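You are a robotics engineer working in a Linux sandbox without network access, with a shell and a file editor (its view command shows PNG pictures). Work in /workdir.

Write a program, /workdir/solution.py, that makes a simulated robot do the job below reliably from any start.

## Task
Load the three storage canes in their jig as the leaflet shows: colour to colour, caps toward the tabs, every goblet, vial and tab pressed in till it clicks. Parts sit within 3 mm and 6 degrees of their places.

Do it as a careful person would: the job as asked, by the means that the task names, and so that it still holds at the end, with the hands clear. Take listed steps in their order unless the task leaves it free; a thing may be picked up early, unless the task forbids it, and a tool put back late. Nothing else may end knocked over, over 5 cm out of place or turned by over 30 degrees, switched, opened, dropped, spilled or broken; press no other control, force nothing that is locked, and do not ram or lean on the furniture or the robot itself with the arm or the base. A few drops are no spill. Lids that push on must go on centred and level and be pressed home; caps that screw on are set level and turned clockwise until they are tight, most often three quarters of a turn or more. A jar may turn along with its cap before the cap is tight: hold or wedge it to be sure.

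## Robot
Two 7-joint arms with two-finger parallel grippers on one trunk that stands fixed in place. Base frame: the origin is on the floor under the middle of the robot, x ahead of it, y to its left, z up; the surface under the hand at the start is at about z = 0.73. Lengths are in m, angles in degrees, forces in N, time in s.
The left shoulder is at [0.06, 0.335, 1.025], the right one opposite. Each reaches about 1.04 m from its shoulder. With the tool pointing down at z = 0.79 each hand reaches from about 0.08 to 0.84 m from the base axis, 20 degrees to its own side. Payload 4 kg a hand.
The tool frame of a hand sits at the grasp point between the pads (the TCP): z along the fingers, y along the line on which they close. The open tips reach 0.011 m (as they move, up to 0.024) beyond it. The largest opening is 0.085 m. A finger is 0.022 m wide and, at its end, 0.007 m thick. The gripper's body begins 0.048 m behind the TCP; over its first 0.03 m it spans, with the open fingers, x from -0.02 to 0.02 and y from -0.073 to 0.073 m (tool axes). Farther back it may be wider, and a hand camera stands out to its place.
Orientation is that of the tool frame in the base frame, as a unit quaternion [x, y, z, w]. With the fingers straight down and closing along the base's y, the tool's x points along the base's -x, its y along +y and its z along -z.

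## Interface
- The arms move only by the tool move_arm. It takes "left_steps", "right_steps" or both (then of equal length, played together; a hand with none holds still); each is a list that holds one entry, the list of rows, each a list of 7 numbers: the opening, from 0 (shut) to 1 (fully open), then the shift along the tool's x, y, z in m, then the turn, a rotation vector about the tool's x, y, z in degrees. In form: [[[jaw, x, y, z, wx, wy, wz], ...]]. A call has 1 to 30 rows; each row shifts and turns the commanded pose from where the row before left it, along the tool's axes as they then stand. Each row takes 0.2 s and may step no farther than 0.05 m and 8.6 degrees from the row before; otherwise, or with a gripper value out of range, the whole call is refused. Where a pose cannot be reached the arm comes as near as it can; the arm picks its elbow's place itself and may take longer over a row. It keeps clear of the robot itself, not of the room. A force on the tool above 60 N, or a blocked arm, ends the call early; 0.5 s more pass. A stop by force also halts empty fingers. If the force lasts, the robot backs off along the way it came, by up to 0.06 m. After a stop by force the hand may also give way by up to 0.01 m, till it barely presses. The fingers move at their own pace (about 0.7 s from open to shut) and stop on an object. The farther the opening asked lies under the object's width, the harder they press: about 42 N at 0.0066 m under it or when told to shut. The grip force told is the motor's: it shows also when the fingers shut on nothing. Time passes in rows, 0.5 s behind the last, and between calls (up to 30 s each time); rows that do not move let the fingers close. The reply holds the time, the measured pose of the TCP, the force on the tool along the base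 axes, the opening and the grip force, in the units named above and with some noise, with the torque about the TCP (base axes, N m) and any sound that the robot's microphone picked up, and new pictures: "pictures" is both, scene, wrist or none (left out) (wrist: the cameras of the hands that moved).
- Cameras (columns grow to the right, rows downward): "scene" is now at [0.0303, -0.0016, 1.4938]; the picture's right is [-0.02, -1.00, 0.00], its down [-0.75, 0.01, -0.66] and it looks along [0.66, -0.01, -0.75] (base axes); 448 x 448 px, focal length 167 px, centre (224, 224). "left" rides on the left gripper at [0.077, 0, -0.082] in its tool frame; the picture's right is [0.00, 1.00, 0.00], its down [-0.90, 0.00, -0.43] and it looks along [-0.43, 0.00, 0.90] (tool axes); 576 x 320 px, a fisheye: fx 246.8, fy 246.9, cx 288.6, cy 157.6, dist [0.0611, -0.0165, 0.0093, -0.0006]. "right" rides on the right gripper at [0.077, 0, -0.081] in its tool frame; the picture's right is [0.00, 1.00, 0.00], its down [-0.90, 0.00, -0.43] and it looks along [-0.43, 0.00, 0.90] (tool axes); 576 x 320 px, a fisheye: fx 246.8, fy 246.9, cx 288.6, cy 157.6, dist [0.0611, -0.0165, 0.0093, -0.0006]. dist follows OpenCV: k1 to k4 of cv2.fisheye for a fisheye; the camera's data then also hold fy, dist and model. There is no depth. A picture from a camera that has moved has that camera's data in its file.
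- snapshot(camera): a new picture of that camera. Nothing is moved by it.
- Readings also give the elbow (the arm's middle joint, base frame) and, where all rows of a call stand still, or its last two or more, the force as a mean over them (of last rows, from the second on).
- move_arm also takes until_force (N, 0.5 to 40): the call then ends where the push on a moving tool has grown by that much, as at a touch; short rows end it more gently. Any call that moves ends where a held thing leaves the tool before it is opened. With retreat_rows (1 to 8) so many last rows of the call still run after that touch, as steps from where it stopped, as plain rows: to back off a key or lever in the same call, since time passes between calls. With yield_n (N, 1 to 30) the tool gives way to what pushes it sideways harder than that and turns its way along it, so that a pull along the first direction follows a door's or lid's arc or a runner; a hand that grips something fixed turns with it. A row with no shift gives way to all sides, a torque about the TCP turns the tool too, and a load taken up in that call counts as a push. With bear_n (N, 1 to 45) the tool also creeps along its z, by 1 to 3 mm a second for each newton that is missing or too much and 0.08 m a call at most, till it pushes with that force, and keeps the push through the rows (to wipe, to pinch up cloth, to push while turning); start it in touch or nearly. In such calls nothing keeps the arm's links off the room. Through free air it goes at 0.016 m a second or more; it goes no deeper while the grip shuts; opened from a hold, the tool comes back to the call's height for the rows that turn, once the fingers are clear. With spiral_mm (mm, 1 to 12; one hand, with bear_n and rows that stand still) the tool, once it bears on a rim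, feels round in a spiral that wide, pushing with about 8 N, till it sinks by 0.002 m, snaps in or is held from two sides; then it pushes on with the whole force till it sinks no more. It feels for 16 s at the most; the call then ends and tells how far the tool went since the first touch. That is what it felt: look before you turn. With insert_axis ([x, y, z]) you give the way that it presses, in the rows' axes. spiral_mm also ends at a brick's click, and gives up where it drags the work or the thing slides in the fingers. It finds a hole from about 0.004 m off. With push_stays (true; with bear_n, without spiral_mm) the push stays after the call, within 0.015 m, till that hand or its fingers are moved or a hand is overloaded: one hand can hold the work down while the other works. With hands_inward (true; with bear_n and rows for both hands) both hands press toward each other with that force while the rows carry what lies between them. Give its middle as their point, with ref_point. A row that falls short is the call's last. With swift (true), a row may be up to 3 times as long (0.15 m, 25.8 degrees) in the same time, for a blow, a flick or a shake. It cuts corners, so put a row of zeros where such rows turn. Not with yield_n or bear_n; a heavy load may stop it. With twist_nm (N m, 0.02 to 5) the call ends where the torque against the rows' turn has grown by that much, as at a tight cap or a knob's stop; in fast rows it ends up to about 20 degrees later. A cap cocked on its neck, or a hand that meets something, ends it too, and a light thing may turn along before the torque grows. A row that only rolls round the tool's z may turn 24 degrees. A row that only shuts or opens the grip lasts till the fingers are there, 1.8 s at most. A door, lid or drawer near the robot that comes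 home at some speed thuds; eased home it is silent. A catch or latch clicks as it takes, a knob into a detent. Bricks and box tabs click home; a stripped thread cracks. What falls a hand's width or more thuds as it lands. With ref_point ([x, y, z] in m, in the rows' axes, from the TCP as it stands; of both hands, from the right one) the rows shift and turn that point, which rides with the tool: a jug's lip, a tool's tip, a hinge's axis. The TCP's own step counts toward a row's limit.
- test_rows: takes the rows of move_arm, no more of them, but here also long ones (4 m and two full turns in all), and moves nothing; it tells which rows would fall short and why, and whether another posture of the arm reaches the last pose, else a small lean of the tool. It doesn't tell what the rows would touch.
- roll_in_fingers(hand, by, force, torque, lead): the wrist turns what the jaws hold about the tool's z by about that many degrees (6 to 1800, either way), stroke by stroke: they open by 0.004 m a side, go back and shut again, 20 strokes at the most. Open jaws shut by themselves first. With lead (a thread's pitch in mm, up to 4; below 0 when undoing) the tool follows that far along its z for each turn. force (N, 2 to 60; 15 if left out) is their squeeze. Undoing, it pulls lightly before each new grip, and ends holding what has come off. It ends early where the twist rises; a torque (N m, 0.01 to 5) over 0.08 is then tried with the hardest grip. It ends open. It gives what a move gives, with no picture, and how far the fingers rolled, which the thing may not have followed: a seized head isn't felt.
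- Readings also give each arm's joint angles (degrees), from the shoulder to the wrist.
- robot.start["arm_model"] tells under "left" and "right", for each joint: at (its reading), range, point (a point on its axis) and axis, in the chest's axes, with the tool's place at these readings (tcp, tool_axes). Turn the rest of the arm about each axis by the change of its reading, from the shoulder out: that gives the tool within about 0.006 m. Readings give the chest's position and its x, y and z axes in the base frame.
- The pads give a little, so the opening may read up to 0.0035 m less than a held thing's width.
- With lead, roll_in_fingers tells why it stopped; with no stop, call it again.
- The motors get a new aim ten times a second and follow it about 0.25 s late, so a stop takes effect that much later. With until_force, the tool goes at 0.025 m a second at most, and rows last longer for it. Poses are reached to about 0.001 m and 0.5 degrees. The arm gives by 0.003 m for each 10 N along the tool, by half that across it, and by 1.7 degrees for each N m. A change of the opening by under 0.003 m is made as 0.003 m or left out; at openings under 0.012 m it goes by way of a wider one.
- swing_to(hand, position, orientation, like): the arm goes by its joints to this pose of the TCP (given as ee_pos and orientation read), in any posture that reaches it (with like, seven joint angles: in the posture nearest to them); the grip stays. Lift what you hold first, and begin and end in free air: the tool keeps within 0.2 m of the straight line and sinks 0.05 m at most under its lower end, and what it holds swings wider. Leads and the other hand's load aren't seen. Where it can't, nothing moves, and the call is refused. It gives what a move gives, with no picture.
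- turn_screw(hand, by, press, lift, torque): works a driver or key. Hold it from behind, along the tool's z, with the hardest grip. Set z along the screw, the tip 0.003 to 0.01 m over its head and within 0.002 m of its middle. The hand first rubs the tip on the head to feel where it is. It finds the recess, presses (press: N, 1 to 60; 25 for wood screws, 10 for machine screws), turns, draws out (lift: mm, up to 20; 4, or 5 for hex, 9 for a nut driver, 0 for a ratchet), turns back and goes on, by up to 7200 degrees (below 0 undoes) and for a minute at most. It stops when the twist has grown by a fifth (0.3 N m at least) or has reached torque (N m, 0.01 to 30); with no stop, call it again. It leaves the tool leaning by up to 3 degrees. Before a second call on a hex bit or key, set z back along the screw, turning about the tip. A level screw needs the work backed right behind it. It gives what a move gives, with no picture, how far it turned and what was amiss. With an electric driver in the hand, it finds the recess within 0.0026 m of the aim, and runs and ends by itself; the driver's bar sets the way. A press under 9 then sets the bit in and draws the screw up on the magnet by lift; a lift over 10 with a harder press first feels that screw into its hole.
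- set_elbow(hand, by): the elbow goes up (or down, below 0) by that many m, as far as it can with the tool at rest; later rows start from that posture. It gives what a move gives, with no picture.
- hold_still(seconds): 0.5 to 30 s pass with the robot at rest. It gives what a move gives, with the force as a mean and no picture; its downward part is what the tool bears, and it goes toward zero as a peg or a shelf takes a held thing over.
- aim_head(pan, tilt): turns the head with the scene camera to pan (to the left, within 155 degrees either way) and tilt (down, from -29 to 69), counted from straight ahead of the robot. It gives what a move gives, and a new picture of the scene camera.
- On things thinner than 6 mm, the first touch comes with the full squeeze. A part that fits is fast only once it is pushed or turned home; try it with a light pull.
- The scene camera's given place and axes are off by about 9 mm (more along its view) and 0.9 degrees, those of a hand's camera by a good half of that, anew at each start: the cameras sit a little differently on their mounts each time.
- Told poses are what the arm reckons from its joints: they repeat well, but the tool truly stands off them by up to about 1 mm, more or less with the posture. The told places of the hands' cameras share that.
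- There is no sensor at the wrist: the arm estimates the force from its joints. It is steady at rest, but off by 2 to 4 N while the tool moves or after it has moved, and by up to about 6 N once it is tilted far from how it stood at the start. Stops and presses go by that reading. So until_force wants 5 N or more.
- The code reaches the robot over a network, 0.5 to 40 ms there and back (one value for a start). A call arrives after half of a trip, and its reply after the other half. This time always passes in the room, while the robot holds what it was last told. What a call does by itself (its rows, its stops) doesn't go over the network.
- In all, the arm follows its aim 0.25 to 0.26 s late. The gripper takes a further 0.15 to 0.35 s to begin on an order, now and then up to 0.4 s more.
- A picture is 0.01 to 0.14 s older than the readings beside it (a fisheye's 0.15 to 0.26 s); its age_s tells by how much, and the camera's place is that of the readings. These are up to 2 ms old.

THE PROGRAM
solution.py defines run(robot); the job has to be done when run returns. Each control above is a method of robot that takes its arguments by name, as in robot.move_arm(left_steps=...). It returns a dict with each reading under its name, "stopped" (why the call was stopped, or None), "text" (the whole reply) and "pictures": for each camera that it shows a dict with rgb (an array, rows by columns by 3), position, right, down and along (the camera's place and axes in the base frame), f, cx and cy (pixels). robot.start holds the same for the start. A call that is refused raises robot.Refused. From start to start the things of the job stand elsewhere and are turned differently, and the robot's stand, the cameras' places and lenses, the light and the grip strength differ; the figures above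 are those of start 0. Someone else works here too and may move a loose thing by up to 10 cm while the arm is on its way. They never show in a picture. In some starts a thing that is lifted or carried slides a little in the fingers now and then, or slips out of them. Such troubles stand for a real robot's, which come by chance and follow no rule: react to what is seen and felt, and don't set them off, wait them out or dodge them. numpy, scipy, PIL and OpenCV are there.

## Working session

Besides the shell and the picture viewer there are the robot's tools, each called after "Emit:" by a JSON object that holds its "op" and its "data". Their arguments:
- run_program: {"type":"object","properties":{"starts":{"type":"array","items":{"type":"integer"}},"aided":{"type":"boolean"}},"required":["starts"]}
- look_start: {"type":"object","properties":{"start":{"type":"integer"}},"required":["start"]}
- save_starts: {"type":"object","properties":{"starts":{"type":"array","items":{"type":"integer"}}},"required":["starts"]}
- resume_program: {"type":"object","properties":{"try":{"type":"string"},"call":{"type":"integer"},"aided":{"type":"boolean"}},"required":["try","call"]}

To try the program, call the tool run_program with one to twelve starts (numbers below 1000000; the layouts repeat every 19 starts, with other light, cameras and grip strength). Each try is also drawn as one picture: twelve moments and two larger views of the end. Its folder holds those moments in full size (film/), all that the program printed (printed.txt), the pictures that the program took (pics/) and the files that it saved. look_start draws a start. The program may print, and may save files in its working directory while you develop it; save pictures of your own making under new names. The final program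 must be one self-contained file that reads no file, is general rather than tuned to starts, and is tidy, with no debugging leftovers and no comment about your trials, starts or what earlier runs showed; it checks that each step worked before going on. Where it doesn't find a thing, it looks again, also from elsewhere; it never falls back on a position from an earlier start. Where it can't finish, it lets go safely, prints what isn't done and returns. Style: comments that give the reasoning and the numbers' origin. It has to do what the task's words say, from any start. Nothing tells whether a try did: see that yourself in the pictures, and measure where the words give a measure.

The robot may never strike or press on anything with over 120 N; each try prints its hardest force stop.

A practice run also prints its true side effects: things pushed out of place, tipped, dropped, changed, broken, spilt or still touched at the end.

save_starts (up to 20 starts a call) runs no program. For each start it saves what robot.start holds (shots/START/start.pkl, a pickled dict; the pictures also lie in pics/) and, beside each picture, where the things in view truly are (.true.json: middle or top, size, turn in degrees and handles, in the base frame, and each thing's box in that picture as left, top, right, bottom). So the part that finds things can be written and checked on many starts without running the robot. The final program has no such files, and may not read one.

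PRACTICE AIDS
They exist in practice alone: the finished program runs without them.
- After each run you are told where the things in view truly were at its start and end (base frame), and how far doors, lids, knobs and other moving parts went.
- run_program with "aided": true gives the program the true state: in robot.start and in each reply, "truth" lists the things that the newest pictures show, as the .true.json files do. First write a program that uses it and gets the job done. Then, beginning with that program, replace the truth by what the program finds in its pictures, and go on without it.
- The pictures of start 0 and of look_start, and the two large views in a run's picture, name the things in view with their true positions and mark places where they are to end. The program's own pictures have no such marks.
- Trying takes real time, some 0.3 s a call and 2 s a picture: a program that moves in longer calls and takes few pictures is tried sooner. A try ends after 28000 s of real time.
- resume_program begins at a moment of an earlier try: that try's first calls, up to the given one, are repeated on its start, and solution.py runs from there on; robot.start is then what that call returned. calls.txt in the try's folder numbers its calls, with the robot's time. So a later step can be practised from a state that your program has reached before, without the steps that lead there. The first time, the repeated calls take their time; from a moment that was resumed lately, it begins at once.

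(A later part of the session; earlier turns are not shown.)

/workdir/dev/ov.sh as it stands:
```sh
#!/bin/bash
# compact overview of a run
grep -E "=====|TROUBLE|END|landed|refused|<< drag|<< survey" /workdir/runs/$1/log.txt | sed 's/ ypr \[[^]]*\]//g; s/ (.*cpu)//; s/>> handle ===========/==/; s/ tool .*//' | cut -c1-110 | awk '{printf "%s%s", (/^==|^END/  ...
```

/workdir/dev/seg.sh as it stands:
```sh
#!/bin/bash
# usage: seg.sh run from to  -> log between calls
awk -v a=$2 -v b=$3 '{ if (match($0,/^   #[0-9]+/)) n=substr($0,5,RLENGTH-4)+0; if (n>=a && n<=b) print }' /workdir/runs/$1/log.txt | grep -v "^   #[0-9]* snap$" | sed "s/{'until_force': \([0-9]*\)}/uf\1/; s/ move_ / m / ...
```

View /workdir/runs/016_start31/film.png

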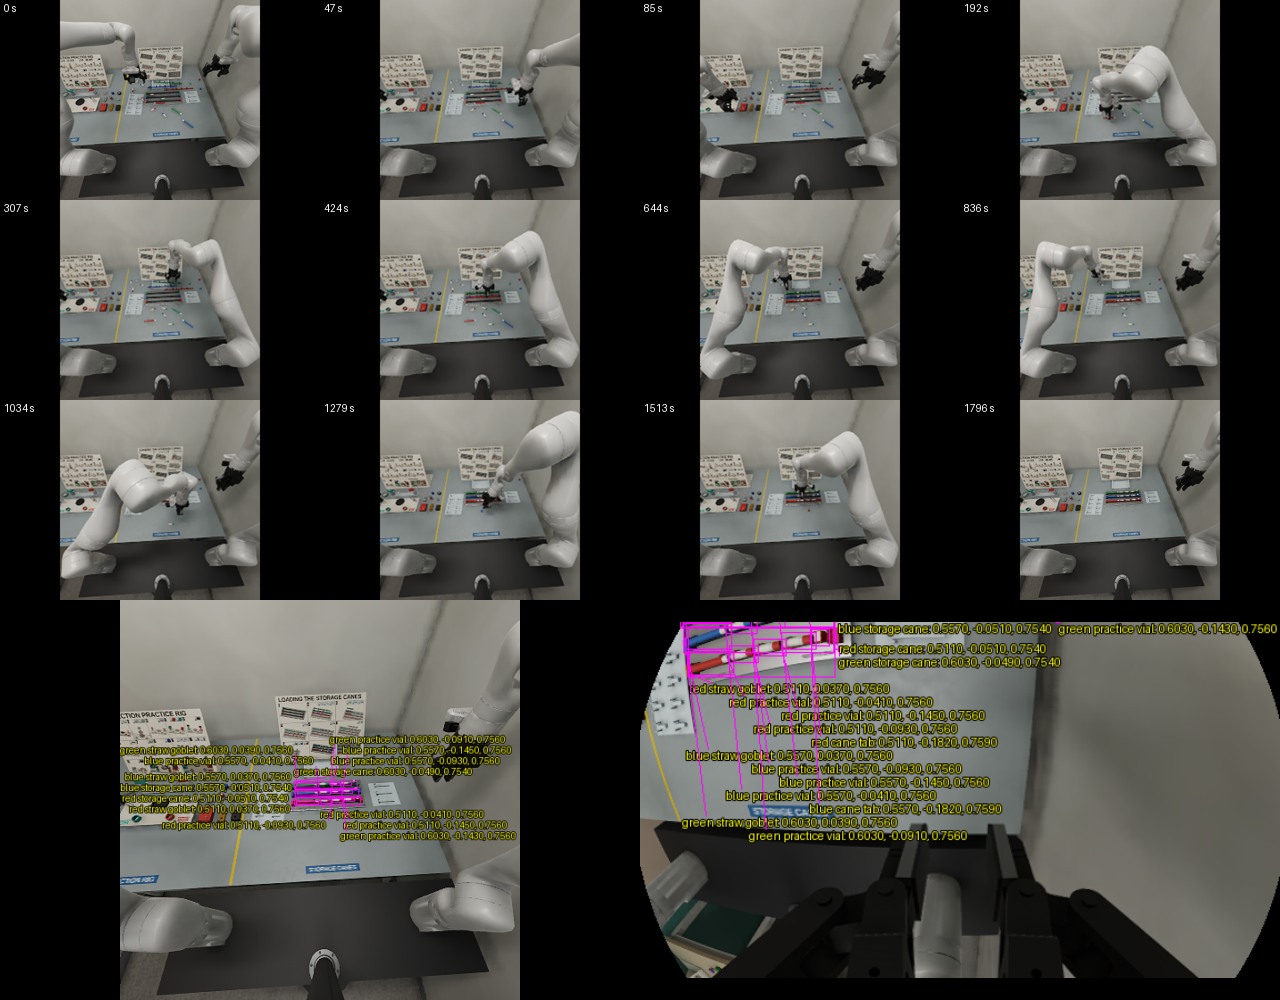

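```bash
cd /workdir && dev/seg.sh 016_start31 1006 1170 190 | grep -v "swing\|^ #[0-9]* m [lr] t[0-9]* \[[^]]*\] F \[[^]]*\] w [0-9.]* $"; grep "^sits" runs/016_start31/log.txt | tail -15
```

```text
<< refit True 4 views q0.84 [ 651. -143.2 737.8] ypr [ -17. -1.8 -178.7] (12s cpu)
>> handle =========== red tab [ 651. -143.2 737.8] ypr [ -17. -1.8 -178.7] seat 131 call 1006
<< best right bench cost 11.5 grasp 1.4 w12.0 open20.0 slant 18>55 tool [ 652.6 -135.6 760.9] ypr [ 72.4 18.7 178.1] (13s cpu)
<< refit True 3 views q0.80 [ 651.3 -143.7 738.3] ypr [ 161.3 -0.3 -178.7] (1s cpu)
<< best right bench cost 11.0 grasp 0.9 w12.0 open20.0 slant 21>55 tool [ 654.2 -135.4 759.6] ypr [ 71.4 21.3 -179.7] (11s cpu)
 #1018 m r t1452 [ 657.1 -124.2 787.5] F [-0.5, 1.2, 0.0] w 0.02 uf9 
last look 0.92 [0.19 0.09 0.3 ] rot [-0.22 0. -0.18]
 #1022 m r t1456 [ 654.2 -134.9 759.9] F [-0.2, 0.8, 0.8] w 0.02 uf7 
 #1024 m r t1458 [ 653.9 -134.8 773.9] F [0.5, 1.6, -1.2] w 0.012 uf30 
<< pick ok
 #1028 m r t1473 [416.8 -71.1 767.6] F [0.5, 3.4, -2.0] w 0.012 uf9 
 #1029 m r t1475 [416.6 -71.9 753.6] F [-0.2, 3.5, 0.5] w 0.012 uf7 
>> handle =========== red tab [416.2 -90.2 738. ] ypr [ 0. -0. 90.] seat 131 call 1032
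<< best right bench cost 6.4 grasp 0.4 w12.0 open24.0 slant 19>54 tool [416.2 -98.5 759.5] ypr [ -90. 20. -180.] (11s cpu)
<< refit True 3 views q0.79 [416.3 -89. 737.5] ypr [-0.6 -1.9 88.9] (1s cpu)
<< best right bench cost 6.2 grasp 0.4 w12.0 open24.0 slant 18>54 tool [415.5 -96.8 759.1] ypr [ -89.9 18.9 -178. ] (11s cpu)
 #1045 m r t1519 [ 414. -107.1 787.9] F [-1.1, -0.6, 0.5] w 0.0244 uf9 
last look 0.89 [-0.42 0.16 -0.1 ] rot [-0.13 0.24 -0.18]
 #1049 m r t1522 [415. -96.5 759.1] F [-1.1, -0.9, 1.0] w 0.0244 uf7 
 #1051 m r t1525 [414.9 -96.2 774. ] F [-1.2, -1.2, -1.0] w 0.012 uf30 
<< pick ok
 #1055 m r t1535 [415.7 -71.8 767.1] F [-0.3, 3.6, -1.8] w 0.012 uf9 
 #1056 m r t1537 [415.6 -71.5 753.7] F [0.5, 4.2, 0.1] w 0.012 uf7 
>> handle =========== red tab [416. -90. 738.5] ypr [-0.1 -0. -0. ] seat 131 call 1059
<< best right SEAT cost 1.0 grasp 0.0 w16.0 open28.0 slant 0>0 tool [418. -90. 760.6] ypr [ -0.1 -0. 180. ] (1s cpu)
<< refit True 3 views q0.80 [414.9 -87.7 738.5] ypr [-0.3 0.7 1.7] (1s cpu)
<< best right SEAT cost 0.5 grasp 0.0 w16.0 open28.0 slant 1>0 tool [417.2 -88.4 760.6] ypr [ -0.3 0.7 -178.3] (1s cpu)
 #1071 m r t1563 [417.5 -89.3 790.3] F [-0.1, 0.4, 0.6] w 0.0284 uf9 
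last look 0.82 [ 0.04 -0.04 0.08] rot [-0.63 -0.19 0.06]
 #1075 m r t1566 [417.9 -88.3 760.3] F [0.4, 0.2, 0.7] w 0.0284 uf7 
 #1077 m r t1569 [417.9 -87.6 775.4] F [-0.5, 1.4, -0.7] w 0.016 uf30 
 #1078 m r t1570 [418.3 -88.1 812.4] F [-0.6, 1.8, -1.3] w 0.0 ['stopped in row 4 (right hand): the held thing left the tool; the commanded pose is now the measured one']
<< pick TROUBLE
>> handle =========== red tab [414.9 -87.7 738.5] ypr [-0.3 0.7 1.7] seat 131 call 1081
<< best right SEAT cost 1.4 grasp 0.0 w16.0 open28.0 slant 1>0 tool [409.2 -88.3 757.7] ypr [ -0.3 0.7 -178.3] (2s cpu)
<< refit True 3 views q0.80 [371.2 -82.8 738.6] ypr [ -1.3 2.4 -179.9] (9s cpu)
<< refit True 3 views q0.85 [371.1 -82.8 738.2] ypr [ -2. 2.2 -179.1] (1s cpu)
<< best right bench cost 10.0 grasp 0.4 w12.0 open24.0 slant 20>55 tool [371.6 -91.5 759.6] ypr [-92.8 20.9 177.7] (30s cpu)
 #1102 m r t1634 [ 372.5 -101.7 787.3] F [-0.4, -0.8, 0.9] w 0.024 uf9 
last look 0.87 [-0.01 0.54 -0.01] rot [ 0.44 0.01 -0.2 ]
 #1106 m r t1638 [370.7 -91.1 759.3] F [0.1, -0.6, 0.3] w 0.024 uf7 
 #1108 m r t1640 [371.3 -90.8 774.4] F [-0.5, -1.0, -0.6] w 0.012 uf30 
<< pick ok
 #1112 m r t1650 [416.2 -70.9 766.8] F [-0.7, 4.3, -1.9] w 0.012 uf9 
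 #1113 m r t1652 [416. -70.8 753.5] F [-0.5, 4.4, 0.9] w 0.012 uf7 
>> handle =========== red tab [415.9 -89.5 738. ] ypr [-0.3 -0. 90. ] seat 131 call 1116
<< best right bench cost 6.4 grasp 0.4 w12.0 open24.0 slant 19>54 tool [415.9 -97.8 759.5] ypr [ -90.3 20. -180. ] (11s cpu)
<< refit True 3 views q0.80 [415.3 -87.5 738.1] ypr [ 3. 2.3 88.9] (1s cpu)
<< best right bench cost 6.2 grasp 0.4 w12.0 open24.0 slant 18>54 tool [416.6 -95.2 759.7] ypr [-87.8 18.8 177.6] (11s cpu)
 #1129 m r t1697 [ 417.7 -105.2 788. ] F [-0.4, -0.8, 2.0] w 0.0244 uf9 
last look 0.64 [-0.95 0.3 -0.42] rot [0.13 0.19 0.26]
 #1133 m r t1700 [416.2 -94.3 759.9] F [1.1, 0.2, 0.5] w 0.0244 uf7 
 #1135 m r t1703 [416.2 -93.9 774.7] F [0.2, -0.2, -0.6] w 0.012 uf30 
<< pick ok
 #1139 m r t1712 [415.1 -72.1 767.7] F [1.1, 3.6, -2.1] w 0.012 uf9 
 #1140 m r t1714 [415.9 -71.6 754. ] F [0.9, 4.9, 1.4] w 0.012 uf7 
>> handle =========== red tab [416.1 -89.5 738.5] ypr [ 0. -0. -0.] seat 131 call 1143
<< best right SEAT cost 1.0 grasp 0.0 w16.0 open28.0 slant 0>0 tool [418.1 -89.5 760.6] ypr [ 0. -0. 180.] (2s cpu)
<< refit True 3 views q0.74 [415.7 -88.1 738.5] ypr [ 0.8 1.2 -1.1] (1s cpu)
<< best right SEAT cost 0.5 grasp 0.0 w16.0 open28.0 slant 1>0 tool [418.1 -87.7 760.5] ypr [ 0.8 1.2 178.9] (1s cpu)
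 #1155 m r t1740 [418.8 -87.3 790. ] F [0.3, 0.6, 1.0] w 0.0284 uf9 
last look 0.89 [-0.4 -0.1 -0.17] rot [0.2 0.21 0.05]
 #1159 m r t1744 [417.8 -87.5 760. ] F [-0.2, -0.6, -0.6] w 0.0284 uf7 
 #1161 m r t1746 [417.8 -87.5 775.5] F [-0.9, 0.3, -1.8] w 0.016 uf30 
<< pick ok
held 0.65 [-0.28 -0.29 0.21] rot [-0.02 -0.16 0.01]
held 0.68 [-0.4 -0.28 0.35] rot [-0.03 -0.19 0.01]
seat 0.81 [-0.14 -0.41 -0. ] rot [-0. 0. -0.04]
seat 0.66 [-0.14 -0.42 -0. ] rot [-0. 0. -0.03]
sits red goblet q0.95 miss 1.2 [ 0.78 -0.18 -0.45] rot [ 0.03  0.36 -0.27]
sits green goblet q0.90 miss 0.7 [-0.55 -0.15  0.05] rot [-0.09  0.16 -0.3 ]
sits blue goblet q0.95 miss 0.9 [0.75 0.15 0.05] rot [ 0.   -0.29 -0.26]
sits red vial q0.89 miss 1.0 [-0.29 -0.04  0.86] rot [ 0.01  0.33 -0.1 ]
sits red vial q0.91 miss 0.8 [-0.22 -0.03  0.59] rot [0.01 0.32 0.12]
sits red vial q0.91 miss 0.8 [-0.37  0.19  0.67] rot [0.04 0.14 0.14]
sits blue vial q0.90 miss 0.5 [0.03 0.12 0.42] rot [-0.01 -0.06  0.26]
sits blue vial q0.93 miss 0.4 [0.04 0.17 0.2 ] rot [ 0.03 -0.12  0.28]
sits blue vial q0.93 miss 0.9 [-0.21  0.26  0.62] rot [ 0.01  0.42 -0.1 ]
sits green vial q0.90 miss 1.5 [-1.39  0.12  0.27] rot [ 0.02 -0.35  0.03]
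sits green vial q0.91 miss 1.5 [-1.35  0.26  0.3 ] rot [ 0.13 -0.24  0.45]
sits green vial q0.92 miss 1.8 [-1.63 -0.02  0.53] rot [-0.    0.37 -0.19]
sits green tab q0.79 miss 0.9 [-0.84  0.19  0.08] rot [ 0.49 -0.54  0.92]
sits blue tab q0.77 miss 1.1 [ 0.81  0.34 -0.51] rot [ 0.41 -1.4  -0.39]
sits red tab q0.81 miss 0.9 [ 0.67  0.17 -0.52] rot [-0.65 -0.03 -0.11]
```

```bash
cd /workdir && for r in 016_start29 016_start31 014_start23 014_start37; do grep -B0 "^sits .* cane" runs/$r/log.txt | head -3; done; dev/seg.sh 016_start31 212 254 190 | grep -v swing
```

```text
sits blue cane q0.78 miss 2.5 [-0.   -0.35  1.28] rot [-2.4  -0.47  0.1 ]
--
sits red cane q0.61 miss 2.5 [-1.01  1.09  1.24] rot [ 0.21 -0.27  0.05]
sits blue cane q0.77 miss 1.4 [-0.55  0.1  -0.55] rot [-1.4   0.28 -0.13]
--
sits green cane q0.80 miss 0.8 [-0.73  0.02  0.13] rot [1.62 0.04 0.15]
sits blue cane q0.77 miss 1.4 [-0.55 0.1 -0.55] rot [-1.4 0.28 -0.13]
<< sits True Seat(kind='cane', colour=1, x=0, z=0)
>> handle =========== green cane [ 729.2 -105.1 741.7] ypr [81.9 -0.3 0.3] seat 0 call 212
<< best right SEAT cost 1.3 grasp 0.4 w10.0 open22.0 slant 0>0 tool [ 726. -128. 768.2] ypr [ -8.1 0.3 -179.7] (1s cpu)
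 #214 m r t347 [ 655.8 -185.7 829.6] F [-1.28, 0.55, -0.31] w 0.0204 
 #217 m r t350 [ 727.8 -105.1 829.5] F [-1.24, 0.11, -1.12] w 0.0204 
 #220 m r t354 [681.6 -7.9 830.3] F [-0.96, 0.39, -1.2] w 0.0204 
<< refit True 3 views q0.81 [ 729.2 -105. 741.5] ypr [81.9 -0.1 1.2] (1s cpu)
<< best right SEAT cost 1.3 grasp 0.4 w10.0 open22.0 slant 1>0 tool [ 726.5 -127.9 768. ] ypr [ -8.1 1.2 -179.9] (1s cpu)
 #222 m r t357 [681.6 -6.7 830.1] F [-0.62, 0.04, -1.51] w 0.0324 
 #223 m r t358 [681.6 -6.6 830.2] F [-0.51, -0.12, -1.64] w 0.0224 
 #225 m r t361 [ 727. -128. 797.4] F [-0.5, 0.1, -0.1] w 0.0224 uf9 
 #226 m r t362 [ 727.1 -127.7 798.1] F [-1.17, 0.11, 0.09] w 0.0224 
last look 0.72 [ 0.28 -0.13 -0.32] rot [-0.13 0.27 -0.09]
 #228 m r t363 [ 727.1 -128. 792.8] F [-1.5, -0.1, -0.6] w 0.0224 
 #229 m r t364 [ 727.4 -128.1 767.8] F [-1.6, 0.1, 0.4] w 0.0224 uf7 
 #230 m r t366 [ 727.4 -128. 768.1] F [-1.74, 0.16, 0.33] w 0.01 
 #231 m r t367 [ 726.8 -127.7 783.2] F [-1.2, 0.7, -2.3] w 0.01 uf30 
 #232 m r t368 [ 727. -128.4 808.2] F [-0.4, 0.7, 0.0] w 0.01 
<< pick ok
 #234 m r t379 [624.2 -26.9 800.1] F [-1.7, 1.0, -0.8] w 0.01 
 #235 m r t380 [624. -26.7 800.4] F [-1.58, 0.84, -0.5] w 0.01 
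 #237 m r t381 [577.9 -26.6 800.6] F [-0.2, 0.2, -1.4] w 0.01 
 #238 m r t382 [578.1 -26.7 800.2] F [0.08, 0.17, -1.18] w 0.01 
held 0.92 [ 0.28 -0.06 0.23] rot [ 0.05 -2.69 -0.16]
held 0.88 [ 0.13 -0.08 0.11] rot [ 0.03 -1.12 -0.09]
seat 0.69 [-0.49 0.03 -0. ] rot [-0. -0. 0.01]
 #240 m r t383 [600.8 -26.6 798.7] F [-1.7, 0.4, -0.1] w 0.01 
 #241 m r t384 [600.7 -26.6 788.5] F [-0.7, 0.7, 0.0] w 0.01 uf9 
 #242 m r t386 [600.4 -26.3 774.3] F [-2.0, 0.6, 0.3] w 0.01 uf7 
landed 0.1 [0. 0. 0.] yaw 0
 #243 m r t388 [600.4 -26.3 774.3] F [-2.0, 0.79, 0.24] w 0.0204 
 #244 m r t389 [600. -26.5 794.1] F [-1.3, -0.3, -0.7] w 0.0204 
 #245 m r t390 [599.5 -26.1 824.7] F [-1.7, -0.1, -1.0] w 0.0204 
 #247 m r t392 [650. 31.3 840.9] F [-2.03, 0.21, -1.03] w 0.0204 
 #250 m r t394 [603. -50.2 836.1] F [-1.55, 0.85, -0.05] w 0.0204 
 #253 m r t396 [ 663.5 -140.2 836. ] F [-0.58, 1.12, 0.04] w 0.0204 
sits green cane q0.80 miss 0.8 [-0.73 0.02 0.13] rot [1.62 0.04 0.15]
<< sits True Seat(kind='cane', colour=2, x=0, z=0)
>> handle =========== red cane [ 645.5 -208.6 729.8] ypr [-89.1 0. 0.3] seat 0 call 254
<< best right SEAT cost 0.8 grasp 0.4 w16.4 open28.4 slant 0>0 tool [ 645.8 -237.6 755.2] ypr [ 90.9 -0. 179.7]
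```

Emit:
{"op": "run_program", "data": {"starts": [33,34,36,56]}}

```text
start 33: the program ran to its end; ended at 2779 s after 1975 calls; force stops 0; side effects: none; picture: runs/017_start33/film.png
truly, at the start (base frame, m): red storage cane middle [0.81, -0.05, 0.748], turned -90.0 degrees; blue storage cane middle [0.73, -0.05, 0.748], turned -90.0 degrees; green storage cane middle [0.469, 0.008, 0.741], turned 122.0 degrees; red straw goblet middle [0.46, -0.205, 0.736], turned 119.0 degrees; red practice vial middle [0.675, 0.226, 0.74], turned 13.0 degrees; red practice vial middle [0.89, 0.221, 0.736], turned -88.0 degrees; red practice vial middle [0.758, 0.191, 0.736], turned 84.0 degrees; red cane tab middle [0.642, -0.414, 0.736], turned -53.0 degrees; blue straw goblet middle [0.497, -0.395, 0.736], turned -68.0 degrees; blue practice vial middle [0.456, 0.181, 0.736], turned 27.0 degrees; blue practice vial middle [0.809, 0.221, 0.736], turned 85.0 degrees; blue practice vial middle [0.593, 0.052, 0.744], turned 89.0 degrees; blue cane tab middle [0.692, -0.233, 0.736], turned 109.0 degrees; green straw goblet middle [0.734, -0.413, 0.736], turned 131.0 degrees; green practice vial middle [0.629, -0.036, 0.744], turned 85.0 degrees; green practice vial middle [0.435, 0.253, 0.736], turned 47.0 degrees
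truly, at the end (base frame, m): red storage cane middle [0.561, -0.05, 0.754], turned -90.0 degrees; blue storage cane middle [0.607, -0.051, 0.754], turned -90.0 degrees; green storage cane middle [0.653, -0.051, 0.754], turned -90.0 degrees; red straw goblet middle [0.561, 0.038, 0.756], turned -90.0 degrees; red practice vial middle [0.561, -0.04, 0.756], turned -90.0 degrees; red practice vial middle [0.561, -0.144, 0.756], turned -90.0 degrees; red practice vial middle [0.561, -0.092, 0.756], turned -90.0 degrees; red cane tab middle [0.561, -0.181, 0.759], turned 89.0 degrees; blue straw goblet middle [0.607, 0.037, 0.756], turned -90.0 degrees; blue practice vial middle [0.607, -0.093, 0.756], turned -90.0 degrees; blue practice vial middle [0.607, -0.041, 0.756], turned -90.0 degrees; blue practice vial middle [0.607, -0.145, 0.756], turned -90.0 degrees; blue cane tab middle [0.607, -0.182, 0.759], turned 90.0 degrees; green straw goblet middle [0.653, 0.037, 0.756], turned -90.0 degrees; green practice vial middle [0.653, -0.145, 0.756], turned -90.0 degrees; green practice vial middle [0.653, -0.093, 0.756], turned -90.0 degrees
Not done: the red goblet at -88 mm along its rail.

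start 34: the program ran to its end; ended at 2198 s after 1531 calls; force stops 0; side effects: none; picture: runs/017_start34/film.png
truly, at the start (base frame, m): red storage cane middle [0.635, -0.091, 0.744], turned -89.0 degrees; blue storage cane middle [0.78, -0.1, 0.748], turned -90.0 degrees; green storage cane middle [0.82, -0.1, 0.748], turned -90.0 degrees; red straw goblet middle [0.781, -0.373, 0.736], turned 152.0 degrees; red practice vial middle [0.776, 0.309, 0.736], turned 100.0 degrees; red practice vial middle [0.877, 0.172, 0.736], turned -44.0 degrees; red practice vial middle [0.682, 0.171, 0.74], turned -33.0 degrees; red cane tab middle [0.621, -0.464, 0.736], turned -104.0 degrees; blue straw goblet middle [0.54, -0.264, 0.741], turned -5.0 degrees; blue practice vial middle [0.484, 0.166, 0.736], turned -117.0 degrees; blue practice vial middle [0.648, 0.272, 0.736], turned 8.0 degrees; blue practice vial middle [0.68, 0.015, 0.744], turned -119.0 degrees; blue cane tab middle [0.527, -0.213, 0.736], turned 69.0 degrees; green straw goblet middle [0.494, -0.139, 0.736], turned 131.0 degrees; green practice vial middle [0.432, 0.213, 0.736], turned -56.0 degrees; green practice vial middle [0.734, 0.005, 0.744], turned -32.0 degrees
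truly, at the end (base frame, m): red storage cane middle [0.611, -0.1, 0.754], turned -90.0 degrees; blue storage cane middle [0.657, -0.099, 0.754], turned -90.0 degrees; green storage cane middle [0.703, -0.101, 0.754], turned -90.0 degrees; red straw goblet middle [0.611, -0.012, 0.756], turned -90.0 degrees; red practice vial middle [0.611, -0.09, 0.756], turned -89.0 degrees; red practice vial middle [0.611, -0.194, 0.756], turned -90.0 degrees; red practice vial middle [0.611, -0.142, 0.756], turned -90.0 degrees; red cane tab middle [0.611, -0.231, 0.759], turned 90.0 degrees; blue straw goblet middle [0.657, -0.011, 0.756], turned -90.0 degrees; blue practice vial middle [0.657, -0.089, 0.756], turned -90.0 degrees; blue practice vial middle [0.657, -0.141, 0.756], turned -90.0 degrees; blue practice vial middle [0.657, -0.193, 0.756], turned -90.0 degrees; blue cane tab middle [0.657, -0.23, 0.759], turned -90.0 degrees; green straw goblet middle [0.703, -0.013, 0.756], turned -90.0 degrees; green practice vial middle [0.703, -0.091, 0.756], turned -90.0 degrees; green practice vial middle [0.703, -0.195, 0.756], turned -90.0 degrees

start 36: the program ran to its end; ended at 1368 s after 1007 calls; force stops 0; side effects: none; picture: runs/017_start36/film.png
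truly, at the start (base frame, m): red storage cane middle [0.753, 0.058, 0.745], turned 89.0 degrees; blue storage cane middle [0.665, -0.09, 0.748], turned -91.0 degrees; green storage cane middle [0.705, -0.091, 0.748], turned -91.0 degrees; red straw goblet middle [0.833, -0.41, 0.736], turned 99.0 degrees; red practice vial middle [0.34, 0.071, 0.736], turned -51.0 degrees; red practice vial middle [0.622, 0.169, 0.74], turned 145.0 degrees; red practice vial middle [0.428, 0.138, 0.736], turned -93.0 degrees; red cane tab middle [0.745, -0.314, 0.736], turned 55.0 degrees; blue straw goblet middle [0.344, -0.217, 0.736], turned 28.0 degrees; blue practice vial middle [0.617, 0.272, 0.736], turned -5.0 degrees; blue practice vial middle [0.404, -0.127, 0.736], turned 90.0 degrees; blue practice vial middle [0.649, 0.096, 0.739], turned 104.0 degrees; blue cane tab middle [0.676, -0.348, 0.736], turned 103.0 degrees; green straw goblet middle [0.557, -0.52, 0.736], turned 49.0 degrees; green practice vial middle [0.837, 0.26, 0.736], turned -30.0 degrees; green practice vial middle [0.445, -0.136, 0.736], turned -81.0 degrees
truly, at the end (base frame, m): red storage cane middle [0.511, -0.101, 0.754], turned -90.0 degrees; blue storage cane middle [0.557, -0.101, 0.754], turned -90.0 degrees; green storage cane middle [0.603, -0.1, 0.754], turned -90.0 degrees; red straw goblet middle [0.511, -0.013, 0.756], turned -90.0 degrees; red practice vial middle [0.511, -0.195, 0.756], turned -90.0 degrees; red practice vial middle [0.511, -0.091, 0.756], turned -89.0 degrees; red practice vial middle [0.511, -0.143, 0.756], turned -90.0 degrees; red cane tab middle [0.511, -0.232, 0.759], turned 91.0 degrees; blue straw goblet middle [0.557, -0.013, 0.756], turned -90.0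 degrees; blue practice vial middle [0.557, -0.143, 0.756], turned -90.0 degrees; blue practice vial middle [0.557, -0.195, 0.756], turned -90.0 degrees; blue practice vial middle [0.557, -0.091, 0.756], turned -90.0 degrees; blue cane tab middle [0.557, -0.232, 0.759], turned 90.0 degrees; green straw goblet middle [0.603, -0.012, 0.756], turned -90.0 degrees; green practice vial middle [0.603, -0.142, 0.756], turned -90.0 degrees; green practice vial middle [0.603, -0.194, 0.756], turned -90.0 degrees

start 56: the program ran to its end; ended at 1815 s after 1235 calls; force stops 0; side effects: none; picture: runs/017_start56/film.png
truly, at the start (base frame, m): red storage cane middle [0.81, -0.05, 0.748], turned -90.0 degrees; blue storage cane middle [0.699, -0.091, 0.738], turned 92.0 degrees; green storage cane middle [0.77, -0.05, 0.748], turned -90.0 degrees; red straw goblet middle [0.416, -0.119, 0.736], turned -16.0 degrees; red practice vial middle [0.51, 0.05, 0.736], turned 79.0 degrees; red practice vial middle [0.702, 0.133, 0.736], turned -24.0 degrees; red practice vial middle [0.771, 0.216, 0.736], turned 70.0 degrees; red cane tab middle [0.78, -0.366, 0.736], turned 173.0 degrees; blue straw goblet middle [0.449, -0.284, 0.736], turned -62.0 degrees; blue practice vial middle [0.628, 0.136, 0.736], turned -155.0 degrees; blue practice vial middle [0.894, 0.205, 0.736], turned -68.0 degrees; blue practice vial middle [0.79, 0.37, 0.736], turned 70.0 degrees; blue cane tab middle [0.645, -0.232, 0.736], turned 16.0 degrees; green straw goblet middle [0.664, -0.389, 0.74], turned -111.0 degrees; green practice vial middle [0.786, 0.138, 0.736], turned 104.0 degrees; green practice vial middle [0.624, 0.32, 0.736], turned -1.0 degrees
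truly, at the end (base frame, m): red storage cane middle [0.561, -0.051, 0.754], turned -90.0 degrees; blue storage cane middle [0.607, -0.051, 0.754], turned -90.0 degrees; green storage cane middle [0.653, -0.051, 0.754], turned -90.0 degrees; red straw goblet middle [0.561, 0.037, 0.756], turned -90.0 degrees; red practice vial middle [0.561, -0.145, 0.756], turned -90.0 degrees; red practice vial middle [0.561, -0.093, 0.756], turned -90.0 degrees; red practice vial middle [0.561, -0.041, 0.756], turned -90.0 degrees; red cane tab middle [0.561, -0.182, 0.759], turned 90.0 degrees; blue straw goblet middle [0.607, 0.037, 0.756], turned -90.0 degrees; blue practice vial middle [0.607, -0.145, 0.756], turned -90.0 degrees; blue practice vial middle [0.607, -0.093, 0.756], turned -90.0 degrees; blue practice vial middle [0.607, -0.041, 0.756], turned -90.0 degrees; blue cane tab middle [0.607, -0.182, 0.759], turned 90.0 degrees; green straw goblet middle [0.653, 0.037, 0.756], turned -90.0 degrees; green practice vial middle [0.653, -0.093, 0.756], turned -90.0 degrees; green practice vial middle [0.653, -0.041, 0.756], turned -90.0 degrees
```

```bash
cd /workdir; for r in 017_start33 017_start34; do dev/ov.sh $r 330; cat runs/$r/printed.txt; done
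```

```text
 | << survey True 18 loose 4 fixtures minq 0.78
== blue vial [593.1 51.9 744.7] seat None call 71
== green vial [629. -36. 744.5] seat None call 96
== green cane [468.5 8. 734. ] seat 0 call 122 | landed -1.3 yaw -90
== red cane [809.7 -49.6 741.6] seat 0 call 163 | landed 3.9 yaw 180
== blue cane [729.5 -49.6 741.9] seat 0 call 205 | landed 0.3 yaw 180
== red goblet [ 459.4 -204.3 736.3] seat -87.8 call 247 | landed 1.8 yaw -90
== blue goblet [ 496.4 -394. 736.3] seat -87.8 call 283 | << pick TROUBLE
== blue goblet [ 496.8 -394.4 736.2] seat -87.8 call 299 | landed 1.6 yaw -90
== green goblet [ 733.2 -412.1 735.7] seat -87.8 call 348 | landed 1.6 yaw -90
== red vial [675.2 226.1 740. ] seat -10 call 391
== red vial [889.7 221.7 736.1] seat -10 call 417 | << pick TROUBLE
== red vial [889.5 221.4 736.6] seat -10 call 438
== red vial [757.9 190.8 736.4] seat -10 call 465
== red vial [466.2 30.1 736.2] seat -10 call 490 | landed 1.2 yaw 90
== red vial [ 346.8 -129.8 736.2] seat 42 call 531 | landed 1.0 yaw 90
== red vial [ 466.9 -129.7 736.2] seat 94 call 568 | landed 1.5 yaw 90
== blue vial [808.6 219.8 737.5] seat -10 call 609 | landed 1.8 yaw -90
== blue vial [455.3 181.4 736.4] seat 42 call 649 | landed 0.9 yaw 90
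== blue vial [406.8 -49.7 736.2] seat 94 call 687 | landed 1.2 yaw 90
== green vial [481.2 284.9 736.5] seat -10 call 731 | landed 1.8 yaw 90
== green vial [434.6 252.4 735.8] seat 42 call 773 | landed 1.0 yaw 90
== green vial [346.1 30. 736.2] seat 94 call 816 | landed 1.9 yaw 90
== blue tab [ 690.9 -232.4 735.7] seat 131 call 859
== blue tab [407.2 -69.8 738.5] seat 131 call 887 | landed 2.1 [-0. -0.7 0. ] yaw 90
== green tab [ 779.9 -260.8 735.9] seat 131 call 929
== green tab [446.9 -29.5 736. ] seat 131 call 955
== green tab [406.8 -70. 738.5] seat 131 call 982 | landed 1.9 [ 0. -0.7 0. ] yaw 90
== red tab [ 641.8 -413.5 735.1] seat 131 call 1025
== red tab [447.5 -29.7 738.5] seat 131 call 1052 | landed 1.7 [0. 0.7 0. ] yaw -90 | << sits TROUBLE Seat(kind='goblet', colour=0, x=-87.8, z=8.2) | << sits TROUBLE Seat(kind='goblet', colour=0, x=-87.8, z=8.2) | >> survey TROUBLE | << survey True 0 loose 4 fixtures minq 1.00 | >> survey TROUBLE | << survey True 1 loose 4 fixtu
== red goblet [561.3 38.6 758. ] seat -87.8 call 1268 | landed 1.3 yaw -90 | >> press_home TROUBLE
== red goblet [560.7 38.1 756.2] seat -87.8 call 1333 | landed 1.1 yaw -90 | >> press_home TROUBLE
== red goblet [560.7 38.1 756.2] seat -87.8 call 1397 | landed 2.5 yaw -90 | >> press_home TROUBLE
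== red goblet [560.7 38.1 756.2] seat -87.8 call 1461 | landed 1.9 yaw -90 | >> press_home TROUBLE
== red goblet [560.7 38.1 756.2] seat -87.8 call 1525 | landed 2.4 yaw -90 | >> press_home TROUBLE
== red goblet [560.7 38.1 756.2] seat -87.8 call 1589 | landed 2.6 yaw -90 | >> press_home TROUBLE | >> survey TROUBLE | << survey True 0 loose 4 fixtures minq 1.00 | >> survey TROUBLE | << survey True 0 loose 4 fixtures minq 1.00 | >> survey TROUBLE | << survey True 1 loose 4 fixtures minq 0.95 | >> survey TROUBLE | << survey T
END calls 1975 pictures 385 real 2732 cpu 433

Not done: the red goblet at -88 mm along its rail.
 | << survey True 18 loose 4 fixtures minq 0.68
== blue goblet [ 540.1 -264. 741.1] seat None call 71
== blue vial [679.7 15. 744.7] seat None call 97 | << drag None | << pick TROUBLE
== blue vial [679.9 15.1 745.5] seat None call 115 | << drag None
== green vial [732.8 5. 745.7] seat None call 140
== red cane [634.4 -91.6 739.5] seat 0 call 165 | << drag None
== red cane [635.1 -90.9 741. ] seat 0 call 174 | << drag None
== red cane [635. -91.1 740.2] seat 0 call 183 | << drag None
== red cane [635.2 -90.7 740.8] seat 0 call 192 | << drag None
== blue cane [ 779.6 -100.5 742.3] seat 0 call 201 | landed 1.3 yaw -180
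== green cane [819.7 -99.9 742.7] seat 0 call 243 | landed 1.5 yaw -180 | << sits TROUBLE Seat(kind='cane', colour=2, x=0, z=0)
== green cane [ 702.8 -100.3 748. ] seat 0 call 285 | landed 0.6 yaw -180
== red cane [635.1 -87.2 738.6] seat 0 call 327 | << drag None
== red cane [635.4 -87.1 740.3] seat 0 call 336 | << drag None
== red cane [635. -87.2 740.7] seat 0 call 345 | << drag None
== red cane [635.4 -87.3 740.5] seat 0 call 354 | << drag None
== red cane [634.8 -87.2 737.3] seat 0 call 363 | << drag None
== red cane [634.9 -87.2 738.6] seat 0 call 372 | << drag None
== red cane [634.9 -87.3 738.2] seat 0 call 381 | << drag None
== red cane [635.4 -87.1 741.3] seat 0 call 390 | << drag None
== red cane [634.9 -87. 740.3] seat None call 399 | << drag None
== red cane [634.7 -87.2 740.2] seat None call 408 | << drag None
== red cane [634.8 -87.2 741. ] seat None call 417 | << drag None
== red cane [635.3 -87.1 740.7] seat None call 426 | << drag None
== red cane [635.5 -86.5 740.5] seat None call 435 | << drag None
== red cane [634.8 -87.1 738.2] seat None call 444
== blue goblet [436.9 -0.2 736.2] seat -87.8 call 472 | landed 0.9 yaw 90
== green goblet [ 494. -139.1 737.4] seat -87.8 call 511 | landed 2.6 yaw -90
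== blue vial [646.6 272.2 736.5] seat -10 call 554
== blue vial [483.3 165.3 736.6] seat -10 call 580 | landed 1.3 yaw 90
== blue vial [437.3 19. 736.2] seat 42 call 619 | landed 1.4 yaw 90
== blue vial [517.7 -20.4 736.2] seat 94 call 658 | landed 1.5 yaw -90
== green vial [430.7 213.1 735.9] seat -10 call 700 | landed 1.6 yaw -90
== green vial [580.7 94.2 736.1] seat 42 call 739 | landed 1.1 yaw -90
== green vial [ 396.8 -120.3 736.2] seat 94 call 778 | landed 1.5 yaw -90
== blue tab [ 525.5 -213.4 735.6] seat 131 call 820
== blue tab [496.5 -80. 738.5] seat 131 call 846 | << pick TROUBLE
== blue tab [497. -75.3 738.2] seat 131 call 865 | landed 1.3 [-0. 0.7 0. ] yaw -90
== green tab [ 755.3 -304.8 735.9] seat 131 call 903
== green tab [496.9 -80.6 738.5] seat 131 call 930 | landed 1.9 [-0. -0.7 0. ] yaw 90 | >> survey TROUBLE | << survey True 6 loose 4 fixtures minq 0.70
== red cane [ 427.6 -220.1 732.3] seat 0 call 1057 | << drag None
== red cane [ 428.1 -220. 732.2] seat 0 call 1067 | << drag None
== red cane [ 428.4 -219.7 733. ] seat 0 call 1076 | << drag None
== red cane [ 428.6 -220.1 729.7] seat 0 call 1096 | << drag None
== red cane [ 427.8 -220.6 731.4] seat 0 call 1116
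== red cane [457.2 -20.1 738.2] seat 0 call 1144 | landed 0.3 yaw -180
== red goblet [ 780.3 -373.1 736.4] seat -87.8 call 1188 | landed 2.0 yaw -90
== red vial [775.1 308.5 735.8] seat -10 call 1224 | << pick TROUBLE
== red vial [775.2 308.6 736.9] seat -10 call 1245 | landed 1.3 yaw -89
== red vial [681.1 171.1 740.3] seat 42 call 1284
== red vial [876.5 172.9 736. ] seat 42 call 1310
== red vial [457.5 -20.7 736.2] seat 42 call 1335 | landed 1.2 yaw -90
== red vial [ 517.9 -100.1 736.2] seat 94 call 1375 | landed 0.9 yaw -90
== red tab [ 621.6 -463.5 736.2] seat 131 call 1414
== red tab [456.7 -20.3 736. ] seat 131 call 1439 | refused swing_to it found no way there; nothing moved [ 59. 72. 16. 45. 13. 100. 39.]
== red tab [456.7 -20.2 738.5] seat 131 call 1466 | landed 10.1 [0. 0.7 0. ] yaw -90 | landed 1.8 [-0. -0.3 0. ] yaw -90
END calls 1530 pictures 313 real 2128 cpu 376
```

```bash
cd /workdir && for r in 017_start36 017_start56; do dev/ov.sh $r 330 | grep -v "call [0-9]* | landed [-0-9.]* \(\[[^]]*\] \)\?yaw [-0-9]*$"; cat runs/$r/printed.txt; done
```

```text
 | << survey True 18 loose 4 fixtures minq 0.74
== red goblet [ 832. -410.3 738.7] seat -87.8 call 232
== green goblet [ 557.6 -521.1 736.4] seat -87.8 call 301
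== blue vial [618. 271.3 737. ] seat -10 call 494
== green vial [836.5 259.8 737.8] seat -10 call 641
== green tab [ 670.7 -270.6 735.2] seat 131 call 787
== green tab [418.1 -79.9 738.5] seat 131 call 815 | landed 8.8 [-0. -0.7 0. ] yaw 90 | landed 1.5 [0. 0.3 0. ] yaw 90
== red tab [ 746.1 -314.7 735.4] seat 131 call 859 | TROUBLE travel right no route [ 738.4 -326.6 823.5] -> [ 825.1 -321.6 831.1]
== blue tab [ 677.4 -348.6 736.5] seat 131 call 921
END calls 1007 pictures 173 real 1290 cpu 167

 | << survey True 18 loose 4 fixtures minq 0.80
== green vial [632.3 0.5 744.6] seat None call 71
== red cane [809.8 -49.4 743. ] seat 0 call 96 | landed 4.6 yaw 180 | landed 3.8 [-1. 0. 0.] yaw 180
== blue cane [706.2 -90.2 738.2] seat 0 call 184
== green goblet [ 664.6 -388.7 740.6] seat -87.8 call 336 | >> put_aside TROUBLE | >> lose TROUBLE | >> search TROUBLE green goblet
== red vial [772. 216.1 736.6] seat -10 call 414 | << pick TROUBLE
== blue vial [893.9 205.6 737.1] seat 42 call 596 | << drag None | TROUBLE travel left moved [468.5 -1.3 826.8] -> [367.7 -14.9 809.1] | >> put_aside TROUBLE | >> lose TROUBLE | >> search TROUBLE blue vial
== blue vial [628.1 136.4 736.3] seat 42 call 630
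== blue vial [457.7 -12.3 736.4] seat 42 call 655
== green vial [786.6 138. 736.8] seat 42 call 793 | refused swing_to it found no way there; nothing moved [ 42. 70. 16. 31. -11. 74. -124.] | landed 1.1 yaw -90
== blue tab [ 645.1 -231.9 736.5] seat 131 call 879
== blue tab [447.9 -30.3 736. ] seat 131 call 914
== blue tab [407. -70.2 738.5] seat 131 call 941 | landed 9.1 [-0. -0.7 0. ] yaw 90 | landed 9.0 [0. 0.3 0. ] yaw 90 | landed 9.2 [-0. -1.7 0. ] yaw 90 | landed 9.0 [-1. -0.7 0. ] yaw 90 | landed 9.0 [ 1. -0.7 0. ] yaw 90 | landed 9.0 [-0. -0.7 0. ] yaw 90 | landed 1.1 [0. 0.3 0. ] yaw 90
== green tab [ 743.6 -306.5 736.8] seat 131 call 1009
== green tab [447.4 -29.9 736. ] seat 131 call 1035
== green tab [407.7 -70. 738.5] seat 131 call 1063 | << pick TROUBLE
== red tab [ 780. -366.4 735.3] seat 131 call 1123
== red tab [447.5 -29.5 736. ] seat 131 call 1149
END calls 1234 pictures 216 real 1831 cpu 287
```

```bash
cd /workdir && dev/seg.sh 017_start33 255 283 230 | grep -v swing; grep -n "^sits red goblet" runs/017_start33/log.txt; dev/seg.sh 017_start33 1268 1333 230 | grep -v swing
```

```text
 #255 m r t386 [ 489.7 -124. 824.3] F [-1.1, 0.46, 1.36] w 0.0205 
<< refit True 3 views q0.89 [ 459.4 -204.6 736.5] ypr [118.7 -0.3 0. ]
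<< best right SEAT cost 0.6 grasp 0.0 w12.4 open24.4 slant 0>0 tool [ 459.4 -204.7 757.7] ypr [ -61.3 0.3 -180. ]
 #257 m r t388 [ 489.7 -124. 824.4] F [-1.11, 0.48, 1.39] w 0.0244 
 #259 m r t391 [ 459.6 -204.8 787.8] F [0.7, 1.5, 1.2] w 0.0244 uf9 
 #260 m r t392 [ 459.7 -204.7 788.2] F [0.65, 1.53, 1.23] w 0.0244 
last look 0.87 [-0.44 -0.32 -0.01] rot [ 0. 0.18 -0.33]
 #262 m r t393 [ 459.8 -204.1 783. ] F [-0.9, 1.1, 3.0] w 0.0244 
 #263 m r t394 [ 459.3 -204.2 758.1] F [0.5, 2.6, 0.8] w 0.0244 uf7 
 #264 m r t396 [ 459.3 -204.2 758.2] F [0.51, 2.61, 0.72] w 0.0123 
 #265 m r t397 [ 459.5 -203.7 773.2] F [0.0, 1.3, 0.3] w 0.0123 uf30 
 #266 m r t399 [ 459.4 -204.3 810. ] F [-0.7, 0.7, 2.4] w 0.0123 
<< pick ok
 #268 m r t407 [584.1 38.4 804.4] F [-0.3, 1.0, 1.3] w 0.0123 
 #269 m r t407 [584. 38.3 804.4] F [-0.25, 0.98, 1.14] w 0.0123 
 #271 m r t409 [538.1 37.7 804.2] F [-0.2, 0.0, 0.7] w 0.0123 
 #272 m r t410 [538.3 37.7 804.2] F [-0.14, -0.02, 0.79] w 0.0123 
held 0.78 [ 0.13 -0.42 -1.36] rot [ 0.02 2.04 -0.18]
held 0.77 [-0.32 -0.6 0.06] rot [ 0.04 0.11 -0.47]
seat 0.52 [0.29 0.16 0. ] rot [0. 0. 0.01]
seat 0.78 [ 0.18 -0.05 -0. ] rot [ 0. 0. -0.]
 #274 m r t411 [560.1 36.9 805.1] F [-0.4, 2.3, 3.2] w 0.0123 
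 #275 m r t412 [560. 37.1 794.8] F [-0.5, 1.3, -0.7] w 0.0123 uf9 
 #276 m r t414 [560.2 37.7 780.4] F [-0.4, 1.6, 1.8] w 0.0123 uf7 
landed 1.8 [0. 0. 0.] yaw -90
 #277 m r t415 [560.6 37.8 778.8] F [0.38, 2.3, 3.07] w 0.0123 
 #278 m r t416 [560.6 38. 778.3] F [-0.54, 2.02, 7.59] w 0.0123 
 #279 m r t418 [560.4 37.7 777.9] F [-1.5, 0.67, 10.37] w 0.0123 ['heard: snap']
 #280 m r t418 [560.5 37.3 778.1] F [0.2, -0.2, 5.4] w 0.0123 
 #281 m r t420 [560.3 37.2 777.9] F [1.25, 1.52, 1.12] w 0.0224 
 #282 m r t421 [560.1 38. 796.4] F [-0.1, 0.7, 0.9] w 0.0224 
 #283 m r t422 [560. 37.6 824.8] F [-0.2, 0.3, 2.0] w 0.0224 
>> handle =========== blue goblet [ 496.4 -394. 736.3] ypr [-67.8 0.6 0. ] seat -87.8 call 283
<< best right SEAT cost 0.7 grasp 0.0 w12.4 open24.4 slant 0>0 tool [ 496.5 -394.2 757.5] ypr [112.2 -0.6 180. ]
1380:sits red goblet q0.96 miss 4.1 [-0.82  1.2   2.65] rot [ 0.07  1.34 -0.3 ]
1428:sits red goblet q0.85 miss 4.2 [-0.31  0.85  2.77] rot [-0.35  1.43 -0.51]
<< survey True 1 loose 4 fixtures minq 0.94 (36s cpu)
>> handle =========== red goblet [561.3 38.6 758. ] ypr [-90.1 0.5 0. ] seat -87.8 call 1268
<< best left SEAT cost 0.0 grasp 0.0 w12.4 open24.4 slant 0>0 tool [561.3 38.4 777.7] ypr [ 89.9 -0.5 180. ]
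 #1270 m l t1806 [626.1 -17.6 846.1] F [0.46, -0.26, 0.91] w 0.0224 
 #1273 m l t1808 [561.6 52.5 846.3] F [1.54, -2.29, 0.87] w 0.0224 
 #1276 m l t1810 [496.6 -17.6 846.3] F [0.51, 0.51, -0.05] w 0.0224 
<< refit True 3 views q0.94 [560.9 38.4 756.5] ypr [-89.8 0.4 0. ]
<< best left SEAT cost 0.0 grasp 0.0 w12.4 open24.4 slant 0>0 tool [560.9 38.2 777.7] ypr [ 90.2 -0.4 180. ]
 #1278 m l t1812 [496.5 -17.6 846.3] F [0.49, 0.52, -0.11] w 0.0343 
 #1279 m l t1813 [496.5 -17.6 846.3] F [0.49, 0.55, -0.07] w 0.0244 
 #1281 m l t1816 [560.6 38. 807.7] F [1.3, -0.9, 0.2] w 0.0244 uf9 
 #1282 m l t1816 [560.7 38.1 808.4] F [1.25, -0.78, 0.28] w 0.0244 
last look 0.92 [-0.31 -0.18 -0.14] rot [ 0. -0.14 0.19]
 #1284 m l t1817 [561.2 37.7 802.8] F [1.4, -0.1, 0.7] w 0.0244 
 #1285 m l t1819 [560.5 37.7 777.6] F [0.4, -0.7, 0.7] w 0.0244 uf7 
 #1286 m l t1820 [560.7 37.7 777.8] F [0.76, -0.96, 0.72] w 0.0123 
 #1287 m l t1822 [560.7 38.1 792.6] F [-0.4, -0.2, -0.3] w 0.0123 uf30 
 #1288 m l t1823 [560.8 38.6 812.2] F [-0.4, -1.2, -0.7] w 0.0123 
<< pick ok
 #1290 m l t1824 [584.2 38.2 802.6] F [-0.1, -0.5, -0.2] w 0.0123 
 #1291 m l t1825 [583.4 38.3 803.3] F [0.12, 0.09, 0.02] w 0.0123 
 #1293 m l t1827 [537.8 38.4 803.1] F [1.0, -1.0, 0.3] w 0.0123 
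 #1294 m l t1828 [537.3 38. 803.2] F [0.58, -0.76, 0.7] w 0.0123 
held 0.54 [-2. 0.07 1.51] rot [ 0.01 1.64 -0.1 ]
held 0.54 [0.87 0.01 0.13] rot [ 0.01 -0.35 -0.03]
seat 0.48 [0.41 0.22 0. ] rot [ 0. 0. -0.01]
seat 0.00 [0.41 0.22 0. ] rot [ 0. 0. -0.01]
 #1296 m l t1829 [560.8 37.2 802.7] F [0.6, -1.2, -0.3] w 0.0123 
 #1297 m l t1830 [560.8 37.1 792.5] F [0.4, -1.7, 0.5] w 0.0123 uf9 
 #1298 m l t1832 [561.1 36.5 777.8] F [1.0, -0.7, -0.5] w 0.0123 uf7 
landed 1.3 [0. 0. 0.] yaw -90
 #1299 m l t1833 [561.3 36.6 777.7] F [0.33, 0.18, 2.51] w 0.0123 
 #1300 m l t1834 [561.3 36.7 777.7] F [-0.07, -0.22, 7.11] w 0.0123 
 #1301 m l t1835 [561.3 36.6 777.7] F [-1.08, 0.36, 10.37] w 0.0123 
 #1302 m l t1836 [561.3 36.6 777.6] F [-1.06, 0.83, 14.56] w 0.0123 
 #1303 m l t1838 [561.2 36.7 777.5] F [-0.32, -0.25, 17.13] w 0.0123 
 #1304 m l t1839 [561.2 36.6 777.5] F [-2.06, 0.76, 21.97] w 0.0123 
 #1305 m l t1840 [561.2 36.6 777.5] F [-1.7, 1.1, 24.71] w 0.0123 
 #1306 m l t1841 [561. 36.7 777.4] F [-0.26, -0.19, 27.0] w 0.0123 
 #1307 m l t1842 [561. 36.5 775.7] F [-1.53, 0.74, 29.09] w 0.0123 
 #1308 m l t1843 [561. 36.6 775.4] F [-0.7, 0.13, 31.26] w 0.0123 
 #1309 m l t1844 [561.1 36.6 773. ] F [0.51, 0.41, 32.5] w 0.0123 
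 #1310 m l t1845 [561.1 36.6 773. ] F [1.2, -0.5, 11.7] w 0.0123 
 #1311 m l t1847 [560.9 37. 772.9] F [0.49, 0.58, 0.77] w 0.022 
 #1312 m l t1848 [558.2 38.2 785.8] F [0.3, -1.3, 1.4] w 0.022 
 #1313 m l t1850 [558.7 38.4 824.1] F [0.0, 0.1, 0.0] w 0.022 
>> press_home TROUBLE
 #1314 m l t1851 [558.7 38.3 824. ] F [-0.04, 0.17, 0.0] w 0.0 
 #1315 m l t1852 [560.9 37.7 806.4] F [0.8, 0.2, 1.7] w 0.0 
 #1316 m l t1853 [561.4 38.3 787.4] F [0.5, -0.7, 0.1] w 0.0 uf7 
 #1317 m l t1855 [561.5 37.6 786.3] F [0.86, -0.2, 0.93] w 0.0 
 #1318 m l t1856 [561.5 37.6 786.1] F [-0.45, 0.62, 5.08] w 0.0 
 #1319 m l t1857 [561.5 37.6 786. ] F [-1.46, 0.21, 8.26] w 0.0 
 #1320 m l t1858 [561.5 37.6 785.9] F [-1.73, 0.82, 12.67] w 0.0 
 #1321 m l t1859 [561.4 37.7 785.9] F [-0.92, -0.09, 14.92] w 0.0 
 #1322 m l t1860 [561.3 37.7 785.9] F [-0.86, 0.3, 19.17] w 0.0 
 #1323 m l t1861 [561.4 37.7 785.9] F [-1.82, 0.96, 22.46] w 0.0 
 #1324 m l t1862 [561.3 37.7 785.8] F [-1.83, 0.19, 26.45] w 0.0 
 #1325 m l t1864 [561.3 37.8 785.8] F [-1.66, 0.6, 29.21] w 0.0 
 #1326 m l t1865 [561.2 37.8 785.8] F [-2.1, 0.38, 33.33] w 0.0 
 #1327 m l t1866 [561.2 37.8 785.8] F [-1.78, 0.65, 36.0] w 0.0 
 #1328 m l t1867 [561.1 38.1 785.6] F [-1.79, 1.15, 40.19] w 0.0 
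 #1329 m l t1868 [561.1 38.2 785.6] F [-0.94, -0.03, 42.89] w 0.0 
 #1330 m l t1869 [561.1 38.2 785.6] F [-2.45, 0.84, 47.28] w 0.0 
 #1331 m l t1870 [560.9 38.2 785.6] F [-0.35, -0.21, 49.67] w 0.0 
 #1332 m l t1871 [560.9 38.2 785.8] F [-0.2, -0.3, 18.3] w 0.0 
 #1333 m l t1873 [558.2 39.5 825. ] F [1.6, -1.7, 0.1] w 0.0 
>> handle =========== red goblet [560.7 38.1 756.2] ypr [-90.1 0. -0. ] seat -87.8 call 1333
<< best left SEAT cost 0.0 grasp 0.0 w12.4 open24.4 slant 0>0 tool [560.7 38.1 775.9] ypr [ 89.9 -0. 180. ]
```

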